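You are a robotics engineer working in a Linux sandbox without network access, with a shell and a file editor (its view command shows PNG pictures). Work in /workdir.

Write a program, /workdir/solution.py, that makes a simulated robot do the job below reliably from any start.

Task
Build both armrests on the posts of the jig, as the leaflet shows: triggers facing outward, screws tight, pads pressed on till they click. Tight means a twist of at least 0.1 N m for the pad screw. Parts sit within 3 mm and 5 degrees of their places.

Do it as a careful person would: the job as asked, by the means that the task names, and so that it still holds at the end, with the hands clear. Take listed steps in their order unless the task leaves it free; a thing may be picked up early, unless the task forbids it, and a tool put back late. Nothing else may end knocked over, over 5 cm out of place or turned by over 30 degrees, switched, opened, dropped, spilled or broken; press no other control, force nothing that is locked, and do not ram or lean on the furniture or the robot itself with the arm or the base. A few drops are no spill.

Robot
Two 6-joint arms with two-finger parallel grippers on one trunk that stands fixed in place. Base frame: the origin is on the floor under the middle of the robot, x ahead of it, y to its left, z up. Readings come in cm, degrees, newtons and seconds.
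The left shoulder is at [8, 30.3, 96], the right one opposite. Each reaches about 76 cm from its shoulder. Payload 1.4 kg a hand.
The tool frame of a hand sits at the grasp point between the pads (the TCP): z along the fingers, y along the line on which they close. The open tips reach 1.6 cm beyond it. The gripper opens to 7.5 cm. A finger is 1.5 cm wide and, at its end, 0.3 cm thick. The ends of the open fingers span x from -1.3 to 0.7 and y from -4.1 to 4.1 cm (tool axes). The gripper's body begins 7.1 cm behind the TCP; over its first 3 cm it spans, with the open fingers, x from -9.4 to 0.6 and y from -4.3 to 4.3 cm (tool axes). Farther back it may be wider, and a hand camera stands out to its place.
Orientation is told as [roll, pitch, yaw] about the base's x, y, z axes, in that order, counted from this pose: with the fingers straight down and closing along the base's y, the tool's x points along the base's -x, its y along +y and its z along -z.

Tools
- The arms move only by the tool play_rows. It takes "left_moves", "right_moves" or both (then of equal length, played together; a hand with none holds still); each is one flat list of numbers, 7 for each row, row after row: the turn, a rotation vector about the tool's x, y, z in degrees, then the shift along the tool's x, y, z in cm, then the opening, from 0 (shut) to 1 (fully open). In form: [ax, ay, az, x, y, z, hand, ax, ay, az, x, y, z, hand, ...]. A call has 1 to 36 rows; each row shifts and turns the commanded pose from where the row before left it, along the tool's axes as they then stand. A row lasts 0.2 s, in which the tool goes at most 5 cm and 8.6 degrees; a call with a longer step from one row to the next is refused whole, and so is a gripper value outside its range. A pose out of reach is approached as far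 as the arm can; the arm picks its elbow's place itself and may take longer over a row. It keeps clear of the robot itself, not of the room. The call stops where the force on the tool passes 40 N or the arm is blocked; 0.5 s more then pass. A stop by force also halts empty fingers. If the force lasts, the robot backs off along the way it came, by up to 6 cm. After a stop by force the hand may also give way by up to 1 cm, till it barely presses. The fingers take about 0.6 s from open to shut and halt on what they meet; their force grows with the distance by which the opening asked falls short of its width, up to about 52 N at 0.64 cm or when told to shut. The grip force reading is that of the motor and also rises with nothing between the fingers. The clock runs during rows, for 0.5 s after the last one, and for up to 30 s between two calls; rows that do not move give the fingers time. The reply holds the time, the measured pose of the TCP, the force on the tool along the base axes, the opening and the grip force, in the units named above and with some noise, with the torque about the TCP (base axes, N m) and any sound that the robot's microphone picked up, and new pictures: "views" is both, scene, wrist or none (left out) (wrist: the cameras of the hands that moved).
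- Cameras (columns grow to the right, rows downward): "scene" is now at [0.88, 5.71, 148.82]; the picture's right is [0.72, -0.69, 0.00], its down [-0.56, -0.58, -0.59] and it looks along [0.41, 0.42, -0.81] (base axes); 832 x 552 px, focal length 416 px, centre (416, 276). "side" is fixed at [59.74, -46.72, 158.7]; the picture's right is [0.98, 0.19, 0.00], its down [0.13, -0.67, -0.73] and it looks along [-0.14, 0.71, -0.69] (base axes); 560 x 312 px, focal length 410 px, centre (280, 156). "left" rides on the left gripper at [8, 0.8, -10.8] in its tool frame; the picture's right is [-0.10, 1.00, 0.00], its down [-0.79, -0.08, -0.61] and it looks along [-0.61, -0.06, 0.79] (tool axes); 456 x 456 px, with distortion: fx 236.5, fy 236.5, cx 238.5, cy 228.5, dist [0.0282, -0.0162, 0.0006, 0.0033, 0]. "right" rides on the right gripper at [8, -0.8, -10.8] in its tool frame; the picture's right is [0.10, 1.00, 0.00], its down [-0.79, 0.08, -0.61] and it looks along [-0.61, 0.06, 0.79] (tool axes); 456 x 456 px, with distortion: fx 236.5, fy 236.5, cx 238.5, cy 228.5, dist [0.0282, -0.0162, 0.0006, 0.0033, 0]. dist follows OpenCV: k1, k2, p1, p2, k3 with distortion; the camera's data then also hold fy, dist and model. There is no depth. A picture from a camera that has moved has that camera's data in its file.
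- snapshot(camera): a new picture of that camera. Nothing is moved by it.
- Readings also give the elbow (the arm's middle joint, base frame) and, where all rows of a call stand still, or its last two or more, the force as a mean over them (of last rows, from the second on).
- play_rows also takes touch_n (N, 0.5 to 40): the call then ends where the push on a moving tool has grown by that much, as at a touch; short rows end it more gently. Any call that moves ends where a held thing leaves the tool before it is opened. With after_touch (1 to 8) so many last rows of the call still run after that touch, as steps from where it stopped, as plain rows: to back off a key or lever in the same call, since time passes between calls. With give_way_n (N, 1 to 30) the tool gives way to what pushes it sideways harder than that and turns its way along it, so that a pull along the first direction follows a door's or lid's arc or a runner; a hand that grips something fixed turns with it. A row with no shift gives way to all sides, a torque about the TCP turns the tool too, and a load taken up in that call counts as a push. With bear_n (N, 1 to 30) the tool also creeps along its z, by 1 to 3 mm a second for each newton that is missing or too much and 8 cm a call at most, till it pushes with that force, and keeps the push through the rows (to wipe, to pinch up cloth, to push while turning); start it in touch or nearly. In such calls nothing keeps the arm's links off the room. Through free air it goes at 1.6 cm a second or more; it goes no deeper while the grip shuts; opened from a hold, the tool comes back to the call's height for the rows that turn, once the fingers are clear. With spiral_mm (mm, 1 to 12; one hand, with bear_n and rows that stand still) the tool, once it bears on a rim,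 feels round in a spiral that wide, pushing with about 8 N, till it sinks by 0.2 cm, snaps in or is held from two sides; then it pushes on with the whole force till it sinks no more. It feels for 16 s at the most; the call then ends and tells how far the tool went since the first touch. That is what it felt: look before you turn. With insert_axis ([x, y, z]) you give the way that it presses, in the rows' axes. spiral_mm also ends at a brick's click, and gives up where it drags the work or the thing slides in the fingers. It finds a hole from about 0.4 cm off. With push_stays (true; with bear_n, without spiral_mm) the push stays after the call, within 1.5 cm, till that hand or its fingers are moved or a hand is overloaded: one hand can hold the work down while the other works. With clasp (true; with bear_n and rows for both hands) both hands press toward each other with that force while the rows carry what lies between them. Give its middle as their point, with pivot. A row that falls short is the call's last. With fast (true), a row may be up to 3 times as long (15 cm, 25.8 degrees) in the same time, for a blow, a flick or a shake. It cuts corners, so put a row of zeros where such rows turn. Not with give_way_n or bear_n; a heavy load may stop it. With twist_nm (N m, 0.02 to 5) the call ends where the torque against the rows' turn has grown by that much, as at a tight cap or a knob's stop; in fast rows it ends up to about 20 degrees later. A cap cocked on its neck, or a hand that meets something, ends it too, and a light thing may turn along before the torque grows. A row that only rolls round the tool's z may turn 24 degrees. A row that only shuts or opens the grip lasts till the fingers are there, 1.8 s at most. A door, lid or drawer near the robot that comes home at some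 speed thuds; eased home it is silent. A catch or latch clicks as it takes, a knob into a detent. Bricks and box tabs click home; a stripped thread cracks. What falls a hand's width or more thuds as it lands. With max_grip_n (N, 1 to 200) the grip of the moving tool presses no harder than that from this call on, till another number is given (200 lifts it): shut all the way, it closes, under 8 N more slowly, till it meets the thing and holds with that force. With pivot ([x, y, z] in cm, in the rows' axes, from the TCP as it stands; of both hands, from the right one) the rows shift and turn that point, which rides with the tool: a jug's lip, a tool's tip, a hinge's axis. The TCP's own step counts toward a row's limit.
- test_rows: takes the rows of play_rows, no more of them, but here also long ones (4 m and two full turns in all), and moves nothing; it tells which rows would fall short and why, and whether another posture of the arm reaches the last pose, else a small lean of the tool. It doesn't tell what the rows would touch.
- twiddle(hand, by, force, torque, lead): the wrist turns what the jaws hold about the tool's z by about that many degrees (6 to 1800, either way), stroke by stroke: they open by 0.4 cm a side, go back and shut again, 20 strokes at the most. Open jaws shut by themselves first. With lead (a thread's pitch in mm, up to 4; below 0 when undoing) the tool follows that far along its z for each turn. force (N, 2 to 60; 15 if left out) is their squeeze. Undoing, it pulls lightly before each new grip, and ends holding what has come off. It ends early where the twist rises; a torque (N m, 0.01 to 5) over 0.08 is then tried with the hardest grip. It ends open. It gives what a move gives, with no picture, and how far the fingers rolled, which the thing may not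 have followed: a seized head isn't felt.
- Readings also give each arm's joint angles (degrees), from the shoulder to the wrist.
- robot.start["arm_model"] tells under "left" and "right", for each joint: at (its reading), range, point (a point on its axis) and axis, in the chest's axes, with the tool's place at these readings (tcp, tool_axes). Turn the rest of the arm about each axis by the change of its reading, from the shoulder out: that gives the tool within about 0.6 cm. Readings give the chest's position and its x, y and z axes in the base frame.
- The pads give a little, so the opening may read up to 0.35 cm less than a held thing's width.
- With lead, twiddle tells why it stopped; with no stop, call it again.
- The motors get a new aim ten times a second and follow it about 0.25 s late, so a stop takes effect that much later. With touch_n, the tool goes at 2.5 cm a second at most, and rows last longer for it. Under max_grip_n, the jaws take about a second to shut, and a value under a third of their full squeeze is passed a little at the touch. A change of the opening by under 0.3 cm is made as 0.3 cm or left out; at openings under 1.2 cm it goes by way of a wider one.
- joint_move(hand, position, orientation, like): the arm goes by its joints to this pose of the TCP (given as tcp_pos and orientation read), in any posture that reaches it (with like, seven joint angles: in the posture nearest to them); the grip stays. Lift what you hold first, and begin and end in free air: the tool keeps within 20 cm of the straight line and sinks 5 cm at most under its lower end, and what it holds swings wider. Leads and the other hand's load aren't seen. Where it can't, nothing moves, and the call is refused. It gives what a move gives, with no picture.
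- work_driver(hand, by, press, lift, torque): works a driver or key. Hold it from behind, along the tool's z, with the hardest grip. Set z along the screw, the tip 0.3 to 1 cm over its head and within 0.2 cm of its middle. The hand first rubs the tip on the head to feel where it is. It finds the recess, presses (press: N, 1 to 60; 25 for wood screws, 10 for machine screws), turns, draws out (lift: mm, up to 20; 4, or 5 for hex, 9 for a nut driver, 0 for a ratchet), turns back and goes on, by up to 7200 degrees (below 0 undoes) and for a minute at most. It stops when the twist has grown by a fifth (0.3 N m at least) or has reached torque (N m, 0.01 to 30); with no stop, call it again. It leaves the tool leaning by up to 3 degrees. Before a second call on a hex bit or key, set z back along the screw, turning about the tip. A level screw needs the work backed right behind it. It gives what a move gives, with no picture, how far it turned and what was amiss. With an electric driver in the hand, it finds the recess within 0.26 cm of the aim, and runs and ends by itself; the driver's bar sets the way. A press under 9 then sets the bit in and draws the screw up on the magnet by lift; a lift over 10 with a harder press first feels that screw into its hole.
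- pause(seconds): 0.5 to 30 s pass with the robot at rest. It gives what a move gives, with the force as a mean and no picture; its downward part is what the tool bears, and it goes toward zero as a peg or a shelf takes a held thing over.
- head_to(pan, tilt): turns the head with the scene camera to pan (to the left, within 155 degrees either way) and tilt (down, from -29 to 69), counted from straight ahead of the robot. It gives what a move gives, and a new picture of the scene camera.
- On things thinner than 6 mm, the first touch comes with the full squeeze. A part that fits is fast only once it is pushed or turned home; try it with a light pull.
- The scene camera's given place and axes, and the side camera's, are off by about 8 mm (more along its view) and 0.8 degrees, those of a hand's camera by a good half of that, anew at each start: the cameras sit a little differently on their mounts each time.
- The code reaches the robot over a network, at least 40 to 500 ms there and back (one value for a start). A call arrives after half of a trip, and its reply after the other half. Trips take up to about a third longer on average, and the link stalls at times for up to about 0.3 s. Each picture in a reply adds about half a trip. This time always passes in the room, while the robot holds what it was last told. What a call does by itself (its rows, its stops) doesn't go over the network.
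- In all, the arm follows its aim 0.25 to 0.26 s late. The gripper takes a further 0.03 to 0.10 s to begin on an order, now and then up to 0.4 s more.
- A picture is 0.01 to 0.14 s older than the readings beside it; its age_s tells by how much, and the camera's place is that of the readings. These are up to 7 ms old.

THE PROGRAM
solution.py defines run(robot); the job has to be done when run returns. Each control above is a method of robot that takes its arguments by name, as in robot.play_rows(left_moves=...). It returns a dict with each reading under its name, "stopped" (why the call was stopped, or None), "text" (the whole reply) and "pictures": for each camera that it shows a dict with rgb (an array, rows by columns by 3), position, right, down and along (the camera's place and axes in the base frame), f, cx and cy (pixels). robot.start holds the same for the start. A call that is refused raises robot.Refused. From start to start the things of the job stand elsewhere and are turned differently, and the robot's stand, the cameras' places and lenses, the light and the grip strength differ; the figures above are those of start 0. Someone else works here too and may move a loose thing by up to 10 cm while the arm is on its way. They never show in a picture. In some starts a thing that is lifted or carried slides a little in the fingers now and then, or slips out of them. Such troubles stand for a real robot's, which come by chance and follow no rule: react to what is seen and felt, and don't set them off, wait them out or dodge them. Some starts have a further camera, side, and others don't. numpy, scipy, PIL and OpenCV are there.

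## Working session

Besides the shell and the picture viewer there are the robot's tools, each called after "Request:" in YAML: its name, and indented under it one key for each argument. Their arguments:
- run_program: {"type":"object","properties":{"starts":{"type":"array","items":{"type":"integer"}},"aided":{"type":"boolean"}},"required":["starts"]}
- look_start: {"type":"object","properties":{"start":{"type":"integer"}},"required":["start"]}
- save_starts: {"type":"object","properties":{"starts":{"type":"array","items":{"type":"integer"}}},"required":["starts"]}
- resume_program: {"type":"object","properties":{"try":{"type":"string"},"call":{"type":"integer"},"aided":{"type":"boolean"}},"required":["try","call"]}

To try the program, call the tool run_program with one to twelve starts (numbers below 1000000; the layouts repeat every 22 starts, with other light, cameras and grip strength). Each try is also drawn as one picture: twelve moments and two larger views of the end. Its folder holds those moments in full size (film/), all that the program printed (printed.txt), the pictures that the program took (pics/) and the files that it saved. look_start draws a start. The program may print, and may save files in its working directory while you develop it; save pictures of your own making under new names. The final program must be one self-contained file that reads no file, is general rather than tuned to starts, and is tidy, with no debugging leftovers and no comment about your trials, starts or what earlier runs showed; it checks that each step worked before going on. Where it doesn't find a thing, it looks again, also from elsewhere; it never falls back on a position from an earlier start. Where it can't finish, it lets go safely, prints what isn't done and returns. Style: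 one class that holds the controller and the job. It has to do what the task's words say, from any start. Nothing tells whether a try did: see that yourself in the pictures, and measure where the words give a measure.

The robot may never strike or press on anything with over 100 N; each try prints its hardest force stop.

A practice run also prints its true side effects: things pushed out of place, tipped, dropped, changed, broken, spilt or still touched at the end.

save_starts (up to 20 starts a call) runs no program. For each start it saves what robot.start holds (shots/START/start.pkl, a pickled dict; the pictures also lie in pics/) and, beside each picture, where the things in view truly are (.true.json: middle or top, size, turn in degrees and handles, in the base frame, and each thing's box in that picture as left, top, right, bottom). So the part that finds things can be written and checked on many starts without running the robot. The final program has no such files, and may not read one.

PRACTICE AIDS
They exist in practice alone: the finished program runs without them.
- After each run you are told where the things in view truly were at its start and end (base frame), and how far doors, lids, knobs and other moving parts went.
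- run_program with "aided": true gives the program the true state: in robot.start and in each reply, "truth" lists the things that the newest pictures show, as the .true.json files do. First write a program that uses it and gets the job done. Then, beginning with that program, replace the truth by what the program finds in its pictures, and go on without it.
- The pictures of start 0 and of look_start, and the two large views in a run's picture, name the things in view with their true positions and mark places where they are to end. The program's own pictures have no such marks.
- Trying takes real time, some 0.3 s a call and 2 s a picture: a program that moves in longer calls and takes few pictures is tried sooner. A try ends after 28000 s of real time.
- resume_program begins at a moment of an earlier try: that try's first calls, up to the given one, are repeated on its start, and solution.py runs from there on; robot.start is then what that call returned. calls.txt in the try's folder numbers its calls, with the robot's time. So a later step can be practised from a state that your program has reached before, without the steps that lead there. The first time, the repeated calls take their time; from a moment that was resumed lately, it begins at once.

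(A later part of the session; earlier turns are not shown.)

```bash
cd /workdir && cat src/a_geo.py | sed -n 1,219p; awk '$1>=88 && $1<=139' runs/091_start120/notes.txt | cut -c1-200 | grep -v "probe\|truth" | head -60
```

```text
import itertools
from functools import partial

import cv2
import numpy as np
from scipy.ndimage import median_filter
from scipy.optimize import least_squares
from scipy.spatial import ConvexHull
from scipy.spatial.transform import Rotation


class Record:
    """Named values; two records are equal only if they are the same one."""

    def __init__(self, **values):
        vars(self).update(values)


# ---------------------------------------------------------------- poses (cm, degrees, 4 x 4 matrices)

X, Y, Z = range(3)
TABLE = 74.0


def rot(axis, degrees):
    a = np.radians(np.asarray(degrees, float))
    pose = np.zeros(a.shape + (4, 4)) + np.eye(4)
    i, j = (axis + 1) % 3, (axis + 2) % 3
    pose[..., i, i] = pose[..., j, j] = np.cos(a)
    pose[..., j, i], pose[..., i, j] = np.sin(a), -np.sin(a)
    return pose


def shift(x=0.0, y=0.0, z=0.0):
    p = np.stack(np.broadcast_arrays(x, y, z), -1)
    pose = np.zeros(p.shape[:-1] + (4, 4)) + np.eye(4)
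    pose[..., :3, 3] = p
    return pose


def flat(x, y, yaw, z=TABLE):
    return shift(x, y, z) @ rot(Z, yaw)


def inv(pose):
    return np.linalg.inv(pose)


def apply(pose, points):
    points = np.asarray(points, float)
    if points.ndim == 1:
        return pose[..., :3, :3] @ points + pose[..., :3, 3]
    return points @ np.swapaxes(pose[..., :3, :3], -1, -2) + pose[..., None, :3, 3]


def from_step(step):
    """The pose of six numbers: a shift and a rotation vector."""
    pose = shift(*step[:3])
    pose[:3, :3] = cv2.Rodrigues(np.radians(step[3:]))[0]
    return pose


def to_step(pose):
    return np.concatenate([pose[..., :3, 3], Rotation.from_matrix(pose[..., :3, :3]).as_rotvec(degrees=True)], -1)


def yaw_of(pose):
    return np.degrees(np.arctan2(pose[..., 1, 0], pose[..., 0, 0]))


def norm(v):
    return np.linalg.norm(v, axis=-1)


def first(entry):
    return entry[0]


def unit(v):
    return v / (norm(v)[..., None] + 1e-12)


# ---------------------------------------------------------------- the arms

SIDES = {'left': 1, 'right': -1}
LIMITS = np.array([[-140, 165], [-85, 115], [16, 172], [-85, 85], [5, 175], [-115, 115]], float)
FINGERS_DOWN = np.diag([-1.0, 1.0, -1.0, 1.0])
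FULL_OPENING = 7.5
STIFFNESS = np.radians([80, 80, 80, 10, 10, 10])
SWEEP = np.array([0.8, 0.8, 0.6, 0.3, 0.25, 0.15])
PARKED = np.array([-115, 12, 72, 62, 90, 0.0])
BACKLASH = np.array([0.14, 0.02, 0, 0, 0.01, 0.05])
SHOULDER_SAG = np.array([0, 0, -0.15, 0, -0.55, 0])
VIEW_NOISE = [0.06, 0.06, 0.06, 0.14, 0.14, 0.14]
# Place of the jig, then for each arm: joint offsets, shoulder pose, camera mount, backlash of the first joint.
CALIBRATION_DOUBT = np.r_[2, 2, 1, np.tile([1.5, 0.5, 0.7, 2.7, 1.7, 2, 0.2, 0.2, 0.3, 0.4, 0.4, 0.05,
                                            0.06, 0.04, 0.04, 0.1, 0.18, 0.1, 0.07], 2)]
HAND_DOUBT = [0.12, 0.12, 0.12, 0.25, 0.25, 0.25]
GRIP_DOUBT = [0.15, 0.06, 0.15, 2.5, 3, 2.5]
AXIAL_GRIP_DOUBT = [0.12, 0.06, 0.07, 2, 2.5, 2]
SEAT_DOUBT = [0.05, 0.05, 0.05, 0.4, 0.4, 0.4]
NUDGES = np.vstack([np.zeros(6), 0.01 * np.eye(6)])
FRICTION_PLAY = np.array([0.22, 0.1, 0.28, 0.35, 0.3, 0.3])
FRICTION_BY_REACH = np.array([0, 0.016, 0, 0, 0, 0])
WRIST = np.arange(6) > 2
TREMOR = [1.0, 0.9, 0.8, 0.65, 0.5, 0.4, 0, 0]


def link_poses(arm, q):
    """Poses of upper arm, forearm, wrist and tool for joint angles q (..., 6)."""
    side, q = arm.side, np.moveaxis(np.asarray(q, float), -1, 0)
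    upper = arm.base @ rot(Z, -side * q[0]) @ shift(x=2) @ rot(Y, q[1])
    fore = upper @ shift(z=26.4) @ rot(Y, q[2])
    wrist = fore @ shift(-6, 0, 24.5) @ rot(Y, q[3])
    tool = wrist @ shift(z=7.4) @ rot(X, side * (90 - q[4])) @ rot(Z, -side * q[5]) @ shift(4.4, 0, 16.63)
    return upper, fore, wrist, tool


def forward(arm, q):
    return link_poses(arm, q)[3]


def inverse(arm, tool):
    """Joint angles for tool poses (..., 4, 4); nan where the arm is too short."""
    side, tool = arm.side, inv(arm.base) @ tool
    wrist = apply(tool, [-4.4, 0, -16.63])
    heading = np.degrees(np.arctan2(wrist[..., 1], wrist[..., 0]))
    local = rot(Z, -heading) @ tool
    pitch = np.degrees(np.arctan2(local[..., 0, 2], local[..., 2, 2])) % 360
    lean = -np.degrees(np.arcsin(np.clip(local[..., 1, 2], -1, 1)))
    roll = yaw_of(rot(X, -lean) @ rot(Y, -pitch) @ local)
    out = np.hypot(wrist[..., 0], wrist[..., 1]) - 2 - 7.4 * np.sin(np.radians(pitch))
    up = wrist[..., 2] - 7.4 * np.cos(np.radians(pitch))
    upper, fore = 26.4, np.hypot(6, 24.5)
    cosine = (out ** 2 + up ** 2 - upper ** 2 - fore ** 2) / (2 * upper * fore)
    bend = np.arccos(np.where(abs(cosine) <= 1, cosine, np.nan))
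    shoulder = np.degrees(np.arctan2(out, up) - np.arctan2(fore * np.sin(bend), upper + fore * np.cos(bend)))
    elbow = np.degrees(bend + np.arctan2(6, 24.5))
    return np.stack([-side * heading, shoulder, elbow, pitch - shoulder - elbow, 90 - side * lean, -side * roll], -1)


def joint_torques(arm, q, point, force):
    """Torques (N m) at the joints from a force at a point of the tool."""
    spots = apply(forward(arm, q + NUDGES), point)
    return (spots[1:] - spots[0]) @ force / np.radians(1)


def joint_room(q):
    """Degrees left to the nearest joint limit or to the straight elbow; negative if out of reach."""
    room = np.minimum(q - LIMITS[:, 0], LIMITS[:, 1] - q) - [0, 0, 8, 0, 0, 0]
    return np.nan_to_num(room.min(-1), nan=-99)


def beads(a, b, count, radius):
    return np.c_[np.linspace(a, b, count), np.full(count, radius)]


def finger_beads():
    """Points on one shut finger; its thickness grows along y."""
    levels = np.r_[1.55, 1.1, np.arange(0.8, -1.4, -0.3), -1.8, -3.3, -4.5, -5.1, -6.6]
    known = [-5.1, -4.5, -3.3, -1.8, -0.9, 0, 1.55]
    backs = np.interp(levels, known, [-9.4, -7, -5, -3.3, -2.5, -1.75, -0.45])
    thick = np.interp(levels, known, [2.2, 2.0, 1.55, 1.1, 0.8, 0.55, 0.3])
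    return np.vstack([beads([0.65, y, z], [back, y, z], int(2 + (0.65 - back) / 2.2), np.clip(-0.15 * (z + 1.5), 0, 0.7))
                      for z, back, t in zip(levels, backs, thick) for y in (0, t)])


FINGER = finger_beads()
GRIPPER = np.vstack([beads([x, -3.4, -7.9], [x, 3.4, -7.9], 4, 1.1) for x in (-0.3, -3, -5.8, -8.6)] + [
    beads([-4.4, 0, -11], [-4.4, 0, -17.5], 3, 3.4), beads([-8.4, -1, -10], [-8.4, 1, -10], 2, 1.5),
    beads([0, 0, -12.1], [6, 0, -12.1], 4, 1.0), beads([8.7, -0.6, -12], [8.7, 0.6, -12], 2, 1.9)])
PALM = GRIPPER + [0, 0, 0, 0.8]
ARM = [beads([0, 0, 8], [0, 0, 26.4], 4, 4.8), beads([-5, 0, 4], [-6, 0, 24.5], 5, 4.6),
       np.vstack([beads([0, 0, 4], [0, 0, 7.4], 2, 4.5), beads([-4.5, 0, 7.4], [-7.4, 0, 7.4], 2, 4.2), [-3, 0, 3, 4]])]
TRUNK = [shift(4, 0, -60)] * 2, np.array([[20.7, 38, 41], [20.7, 45, 28.5]])


def hand_beads(opening):
    finger = FINGER + [0, opening / 2, 0, 0]
    return np.vstack([finger, finger * [1, -1, 1, 1], PALM])


def bulk(opening=FULL_OPENING):
    """Spheres on the gripper's body, and the corners of its fingers."""
    corners = ((0.7, opening / 2 + 0.35, 1.6), (0.7, opening / 2 + 2.25, -5.1), (-9.4, opening / 2 + 2.25, -5.1))
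    return np.vstack([GRIPPER] + [beads([x, -y, z], [x, y, z], 2, 0) for x, y, z in corners])


def place_beads(pose, spheres):
    centres = apply(pose, spheres[:, :3])
    return np.concatenate([centres, np.broadcast_to(spheres[:, 3:], centres.shape[:-1] + (1,))], -1)


def altitude(tool):
    """How high the lowest part of a hand is over the table."""
    spheres = place_beads(tool, bulk())
    return (spheres[..., 2] - spheres[..., 3]).min(-1) - TABLE


def box_gap(spheres, frames, halves):
    """Least gap between spheres (..., n, 4) and boxes, given by inverse poses and half sizes."""
    gap = np.full(spheres.shape[:-2], 99.0)
    low, high = spheres.reshape(-1, 4).min(0), spheres.reshape(-1, 4).max(0)
    for frame, half in zip(frames, halves):
        centre = -frame[:3, 3] @ frame[:3, :3]
        reach = half @ abs(frame[:3, :3]) + high[3] + 4
        if (centre + reach > low[:3]).all() and (centre - reach < high[:3]).all():
            d = abs(spheres[..., :3] @ frame[:3, :3].T + frame[:3, 3]) - half
            gap = np.minimum(gap, (norm(np.maximum(d, 0)) + np.minimum(d.max(-1), 0) - spheres[..., 3]).min(-1))
    return gap


def pinch(x, y, low, heading, tilt):
    """A tool pose with a level closing line, the fingertips over (x, y) and their lowest corner at low."""
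    pose = rot(Z, heading) @ rot(Y, -tilt) @ FINGERS_DOWN
    middle = apply(pose, [0.1, 0, 1.1])
    lowest = apply(pose, [[0.65, 0, 1.55], [-0.45, 0, 1.55]])[:, 2].min()
    return shift(x - middle[0], y - middle[1], low - lowest) @ pose

89 stock [53 -2.79] [('pad', 59, 39, 0.76), ('pad', 50, -39, 0.62), ('col', 45, 15, 0.45), ('col', 68, -1, 0.3), ('pla', 65, 22, 0.75), ('pla', 55, -20, 0.68), ('tri', 26, 11, 0.78), ('tri', 37, -31, 
89 CHECKPOINT 0089 t=368 real=331
89 GATHER screw [71 8.25] 5.17
93 stock [71 8.64] [('col', 68, -1, 0.3), ('scr', 71, 8, 0.67)]
93 MOVE screw [71 8.25] left 9.01 None True [18 77 44 9.75 84 -3.95] [33 31 142 -39 69 -18]
94 pre-grasp [0.76 0.75] [-0.03 -0.05 0.01] [0.04 0.00 0.04 -0.01 0.01 0.02]
96   settle [0.16 -0.23 -0.72 -0.13 -0.12 -0.09] [18 76 44 11 85 -3.36]
97   settle [-0.06 -0.01 -0.37 0.70 1.04 0.12] [18 75 46 7.33 85 -3.15]
98   settle [0.00 0.05 -0.13 0.57 0.62 0.31] [18 76 46 7.83 85 -3.25]
99   settle [0.06 -0.04 -0.04 0.36 0.31 0.06] [18 76 46 8.21 85 -3.17]
100 gripped [-0.01 -0.02 0.07 -0.18 0.43 0.12] 0.32 11.40
101 SLOW left [71 8.23 85] [37 4.98 85] [37 4.98 78]
104   settle [0.09 -0.05 -0.06 0.03 0.15 0.22] [32 30 142 -39 69 -18]
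107 CHECKPOINT 0107 t=430 real=388
108 stock [45 15] [('col', 45, 15, 0.64), ('scr', 56, 18, 0.57)]
108 MOVE column [45 15] left 4.52 None True [19 47 74 54 91 16] [17 28 106 42 93 47]
109 pre-grasp [0.92] [-0.02 -0.01 0.00] [-0.00 0.00 0.01 0.00 -0.17 -0.00]
111   settle [0.22 -0.19 -0.84 -0.11 0.16 -0.15] [19 47 73 56 91 16]
112   settle [-0.13 0.09 0.06 0.64 0.83 -0.10] [19 47 75 53 91 16]
113   settle [0.12 0.01 -0.00 0.47 0.26 0.01] [19 47 75 53 91 16]
114   settle [0.03 0.03 0.01 0.43 0.52 0.04] [19 47 75 53 91 16]
115 gripped [-0.04 0.02 -0.01 -0.40 0.55 -0.00] 3.74 51.20
116 SLOW left [43 17 85] [39 18 84]
118   settle [0.20 -0.21 -0.01 -0.28 -0.19 -0.32] [17 28 107 42 94 47]
119   settle [0.01 -0.05 0.00 0.15 0.23 -0.16] [17 28 107 42 93 47]
123 CHECKPOINT 0123 t=478 real=436
126 stock [68 -0.58] [('col', 68, -1, 0.3)]
126 MOVE column [68 -0.57] right 5.77 (1, 'column') False [20 73 36 27 66 -22] [41 52 68 20 119 31]
129 pre-grasp [0.72 0.67 0.51 0.88] [0.27 0.27 0.03] [0.16 0.01 0.16 -0.06 -0.14 0.07]
131   settle [0.37 0.08 -0.15 -0.08 -0.79 0.24] [20 75 32 31 67 -21]
132   settle [0.13 0.02 0.25 -0.15 0.17 -0.10] [20 74 34 28 67 -22]
133   settle [-0.06 -0.04 -0.32 -0.45 0.60 0.26] [20 75 32 29 67 -21]
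134   settle [-0.04 -0.02 -0.43 -0.29 0.71 0.02] [20 75 32 29 67 -22]
135   settle [0.08 0.02 -0.26 -0.25 0.41 0.09] [20 74 33 29 67 -21]
136   settle [-0.10 -0.02 -0.35 -0.39 0.72 0.30] [20 75 32 29 67 -21]
137   settle [-0.02 -0.00 0.03 -0.19 0.45 0.06] [20 75 33 28 67 -22]
138 gripped [-0.03 0.01 -0.03 -0.20 0.43 0.13] 3.74 51.00
138 TROUBLE a straight move is out of reach
138 CHECKPOINT 0138 t=526 real=478
```

```bash
cd /workdir && cat > /tmp/e.py <<'E'
from ed import *
sub('e_plan.py','''                cost = (0.08 * np.maximum(12 - room[at], 0) + 1.5 * np.maximum(0.9 - gap, 0) + 8 * np.maximum(0.12 - gap, 0)
                        + 0.04 * np.maximum(62 - high[at][:, 2], 0) + 0.02''','''                stretch = np.interp(np.minimum(low[at], high[at])[:, 2], [24, 38, 62], [5, 1, 0])
                cost = (0.08 * np.maximum(12 - room[at], 0) + 1.5 * np.maximum(0.9 - gap, 0) + 8 * np.maximum(0.12 - gap, 0)
                        + stretch + 0.02''')
E
python3 /tmp/e.py; ls runs/*/notes.txt | wc -l; for f in runs/0[6-9]*/notes.txt; do grep -h -B1 "TROUBLE the .* is not in the fingers$" $f | grep -A1 "left the tool" | grep TROUBLE | sed "s|^|$f |"; done | awk '{print $5}' | sort | uniq -c; echo; grep -h "TROUBLE" runs/0[89]*/notes.txt | cut -d' ' -f3- | cut -c1-60 | sort | uniq -c | sort -rn; echo; grep -l "tri([0-9. -]* y[-0-9]* t\(8\|9\|1[0-9]\)[0-9]\|pla([0-9. -]* y[-0-9]* t\(8\|9\|1[0-9]\)[0-9]\|pad([0-9. -]* y[-0-9]* t\(8\|9\|1[0-9]\)[0-9]" runs/*/notes.txt
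```

```text
192
      5 column
      3 pad
      4 plate
      5 screw
      1 spring

     11 the trigger is no longer where it was
      9 the pad did not click
      8 the trigger does not go in
      4 the screw is not in the fingers
      4 a straight move is out of reach
      2 the screw is no longer where it was
      2 the plate is no longer where it was
      2 the pad is not in the fingers
      1 the spring is no longer where it was
      1 the right hand is held up
      1 the right arm was stopped: stopped in row 14 (right hand): t
      1 the plate is not in the fingers
      1 the left arm was stopped: out of reach
      1 the column is not in the fingers
      1 the column is no longer where it was
      1 no hand gets at the column

runs/054_start6/notes.txt
runs/054_start8/notes.txt
```

```bash
cd /workdir && for r in 054_start6 054_start8; do grep -o "\(tri\|pla\|pad\)([0-9. -]* y[-0-9]* t\(8\|9\|1[0-9]\)[0-9])" runs/$r/notes.txt | sort | uniq -c; grep TROUBLE runs/$r/notes.txt | cut -c1-120| head -5; done; for f in runs/0[6-9]*/notes.txt; do grep -B2 "TROUBLE the .* is not in the fingers$" $f | grep -B1 -A1 "left the tool" | tr '\n' ' ' | sed 's/stopped stopped in//g; s/(.... hand): the held thing left the tool; the commanded pose is now the measured one//g; s/(..... hand): the held thing left the tool; the commanded pose is now the measured one//g' | sed "s|^|$f |" | cut -c1-330; echo -n; done | sed 's/runs/\nruns/g'
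```

```text
      2 pla(49.3 -12.7 74.5 y62 t180)
536 TROUBLE the screw is not in the fingers as it should be
556 TROUBLE the screw is not in the fingers as it should be
647 TROUBLE the screw is no longer where it was
      2 pad(53.8 -4.8 78.1 y110 t156)
493 TROUBLE the left arm was stopped: out of reach
894 TROUBLE the pad did not click
918 TROUBLE the pad did not click

runs/060_start12/notes.txt 562 gripped [-0.09 -0.12 0.11 -0.11 0.34 0.06] 0.95 34.00 564 !!  row 8  [] 564 TROUBLE the screw is not in the fingers 

runs/060_start14/notes.txt 47 !!  row 1  [] 47 gripped [0.03 -0.00 0.05 -0.23 0.63 0.06] 0.00 26.10 

runs/060_start18/notes.txt 376 gripped [0.06 0.03 0.00 -0.19 0.24 0.02] 3.95 37.00 378 !!  row 6  [] 378 TROUBLE the plate is not in the fingers 

runs/060_start7/notes.txt 132 gripped [0.00 -0.05 -0.05 0.34 -0.37 -0.03] 3.76 49.70 133 !!  row 6  [] 133 TROUBLE the column is not in the fingers -- 384 gripped [-0.08 0.01 -0.02 -0.43 -0.02 0.07] 3.98 39.80 386 !!  row 4  [] 386 TROUBLE the plate is not in the fingers -- 843 gripped [0.02 -0.00 -0.03 0.13 0.67 -0.04] 5.25 38.

runs/063_start19/notes.txt 738 hover [-0.00 0.07 1.93] [0.21 -0.55 -1.29] 739 !!  row 5  [] 739 TROUBLE the screw is not in the fingers 

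runs/064_start28/notes.txt 41 !!  row 2  [] 41 gripped [-0.12 -0.05 0.02 -0.20 0.29 -0.11] 0.00 37.80 -- 373 gripped [0.09 -0.03 0.04 0.23 0.21 0.16] 3.94 32.40 375 !!  row 5  [] 375 TROUBLE the plate is not in the fingers 

runs/064_start35/notes.txt 373 gripped [0.02 -0.05 -0.02 0.14 0.55 -0.08] 0.96 28.30 375 !!  row 29  [] 375 TROUBLE the screw is not in the fingers 

runs/064_start43/notes.txt 71 gripped [0.05 -0.06 0.10 0.57 0.01 -0.13] 3.75 53.70 73 !!  row 4  [] 73 TROUBLE the column is not in the fingers 

runs/068_start46/notes.txt 250 gripped [0.03 0.04 0.08 0.32 0.13 -0.02] 1.03 26.50 252 !!  row 2  ['heard: thud'] 252 TROUBLE the spring is not in the fingers 

runs/068_start62/notes.txt 459 gripped [0.09 0.05 -0.02 -0.12 0.17 0.09] 0.32 33.10 461 !!  row 16  ['heard: thud'] 461 TROUBLE the screw is not in the fingers 

runs/070_start65/notes.txt 153 SLOW left [36 -7.06 110] [30 0.09 83] 154 !!  row 7  [] 154 TROUBLE the column is not in the fingers 

runs/070_start72/notes.txt 71 gripped [0.00 0.01 0.13 0.29 -0.17 -0.19] 3.74 55.10 72 !!  row 10  [] 72 TROUBLE the column is not in the fingers 

runs/091_start116/notes.txt 962 gripped [0.05 -0.03 0.04 0.22 0.04 0.07] 5.26 31.60 963 !!  row 5  [] 963 TROUBLE the pad is not in the fingers 

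runs/091_start123/notes.txt 601 SLOW left [27 10 81] [39 14 81] [48 17 96] [51 15 89] 602 !!  row 6  [] 602 TROUBLE the screw is not in the fingers -- 832 gripped [-0.01 -0.06 -0.05 -0.13 0.04 0.11] 5.25 34.80 833 !!  row 6  [] 833 TROUBLE the pad is not in the fingers 

runs/091_start124/notes.txt 102 SLOW right [53 -16 91] [48 3.94 105] [53 8.96 92] 103 !!  row 9  [] 103 TROUBLE the column is not in the fingers -- 469 SLOW right [50 -6.60 97] [53 -5.04 89] 470 !!  row 8  [] 470 TROUBLE the plate is not in the fingers 
```

```bash
cd /workdir && sed -i "s/vars(D).setdefault('unsure',None);return D/vars(D).setdefault('unsure',None);[vars(t).setdefault('votes',0) for t in D.things];return D/" hk.py && cat > t107.py <<'E'
from sp import *
run='091_start117';L=readlog(run)
D=at(run,84,L);D.note=lambda *a,**k:print('   ',*map(fmt,a))
def step(n):
    c,k,d,A=L[n];D.reply=d
    for h,a in D.arms.items(): a.read,a.slack,a.base,a.width,a.offset=[A[h][k] for k in('read','slack','base','width','offset')]
    return D.views(D.arms[list(d['pictures'])[0]])[0]
def show(n): print(n,[(t.kind[:3],t.pose[:2,3].round(1),round(float(yaw_of(t.pose))),round(t.distance),round(float(t.votes),2)) for t in D.things if t.kind in('column','trigger')])
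for n,p in((84,[37,4.65,74.4]),(88,[47,2,76]),(142,[47,12,82.5])):
    D.take_stock(step(n),np.array(p),13);show(n)
t=min(D.loose('column'),key=lambda t:norm(t.pose[:2,3]-[47,12]));D.spot(step(143),t);show(143)
t.pose=t.pose@rot(Z,180);t.votes=0.05
try: D.spot(step(143),t)
except Trouble as e: print(e)
show(143)
D=load('runs/091_start120/state_0056.pkl');t=min(D.loose('screw'),key=lambda t:norm(t.pose[:2,3]-[71,8.6]));m=D.choose_move(t,D.open_seats('screw'),False);print(m.cost,inverse(m.arm,t.pose@m.grasp.approach))
D=load('runs/091_start120/state_0123.pkl');t=min(D.loose('column'),key=lambda t:norm(t.pose[:2,3]-[68,0]));m=D.choose_move(t,D.open_seats('column'));print(m.cost,m.seat,inverse(m.arm,t.pose@m.grasp.approach))
E
python3 t107.py; cat solution.py; cat dev.json; cat full.py
```

```text
    stock [37 4.65] [('col', 47, 12, 0.4), ('tri', 35, 3, 0.78), ('scr', 30, 12, 0.62)]
84 [('col', array([ 50.5, -22.7]), -83, 89, 0.0), ('col', array([47. , 11.6]), -105, 21, 0.01), ('tri', array([ 31.4, -31.1]), -118, 84, 0.0), ('tri', array([34.6,  3.5]), -92, 25, 0.58), ('col', array([ 61.4, -43.3]), 93, 26, 0.0), ('tri', array([ 78.9, -17.4]), 180, 28, 0.0), ('tri', array([ 70.9, -17.7]), 15, 24, 0.0)]
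    stock [47 2.00] [('col', 47, 12, 0.33), ('spr', 47, 2, 0.73)]
88 [('col', array([ 50.5, -22.7]), -83, 89, 0.0), ('col', array([47.2, 11.6]), -105, 19, 0.0), ('tri', array([ 31.4, -31.1]), -118, 84, 0.0), ('tri', array([34.9,  3.5]), -91, 23, 0.41), ('col', array([ 61.4, -43.3]), 93, 26, 0.0), ('tri', array([ 78.9, -17.4]), 180, 28, 0.0), ('tri', array([ 70.9, -17.7]), 15, 24, 0.0)]
    stock [47 12] [('col', 47, 11, 0.74)]
142 [('col', array([ 50.5, -22.7]), -83, 89, 0.0), ('col', array([47.2, 11.5]), -105, 25, 0.45), ('tri', array([ 31.4, -31.1]), -118, 84, 0.0), ('tri', array([34.9,  3.5]), -91, 23, 0.41), ('col', array([ 61.4, -43.3]), 93, 26, 0.0), ('tri', array([ 78.9, -17.4]), 180, 28, 0.0), ('tri', array([ 70.9, -17.7]), 15, 24, 0.0)]
    pre-grasp [0.90] [0.03 0.00 -0.00] [-0.00 -0.00 -0.01 0.11 -0.12 -0.11]
    votes 0.89
143 [('col', array([ 50.5, -22.7]), -83, 89, 0.0), ('col', array([47.2, 11.5]), -105, 25, 0.89), ('tri', array([ 31.4, -31.1]), -118, 84, 0.0), ('tri', array([34.9,  3.5]), -91, 23, 0.41), ('col', array([ 61.4, -43.3]), 93, 26, 0.0), ('tri', array([ 78.9, -17.4]), 180, 28, 0.0), ('tri', array([ 70.9, -17.7]), 15, 24, 0.0)]
    pre-grasp [0.89] [-0.00 0.01 -0.00] [-0.01 -0.00 -0.00 0.09 -0.10 -0.09]
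    votes 0.54
the column lies the other way round
143 [('col', array([ 50.5, -22.7]), -83, 89, 0.0), ('col', array([47.2, 11.5]), -105, 25, 0.54), ('tri', array([ 31.4, -31.1]), -118, 84, 0.0), ('tri', array([34.9,  3.5]), -91, 23, 0.41), ('col', array([ 61.4, -43.3]), 93, 26, 0.0), ('tri', array([ 78.9, -17.4]), 180, 28, 0.0), ('tri', array([ 70.9, -17.7]), 15, 24, 0.0)]
8.761988025672363 [19.17 74.39 48.47  7.28 92.56  2.92]
6.629520984366826 None [ 18.53  63.19  60.87   5.8   62.8  -19.85]
import sys;sys.path.insert(0,'/workdir')
from full import run
{"real":6000,"troubles":8,"exp":0}
from devb import *
import json
def experiment(D):
    def far(): return max(D.loose('pad'),key=lambda t:t.pose[0,3])
    for k in range(4):
        D.free_hands()
        try:
            v,t=D.look_at(far());D.tell('pad',np.array([76,14]));D.note('XPAD',t.pose[:2,3],yaw_of(t.pose),D.ease_of_pick(t))
            if from_shoulder(t.pose[:3,3])<60: break
            D.carry(v,t,False)
        except Trouble as e: D.note('XT',e)
def run(robot):
    state=None
    if robot.start['time_s']>1:
        state=json.load(open('/workdir/resume.json'))
        if isinstance(state,list): state=min(state,key=lambda f:abs(pickle.load(open(f,'rb')).get('when',0)-robot.start['time_s']))
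    D=Dev(robot,state)
    try:
        if json.load(open('/workdir/dev.json')).get('exp') and any(t['name']=='arm pad' and t['centre'][0]>78 for t in robot.start.get('truth',[])):
            if not state: D.set_up();D.checkpoint('setup');D.take_inventory();D.checkpoint('pads')
            experiment(D)
        else: D.build()
        D.note('DONE' if not D.to_do() else 'GAVEUP')
    except Halt: D.note('HALTED')
    except Exception: D.note('FAILED',traceback.format_exc()[-700:])
    finally: D.save()
```

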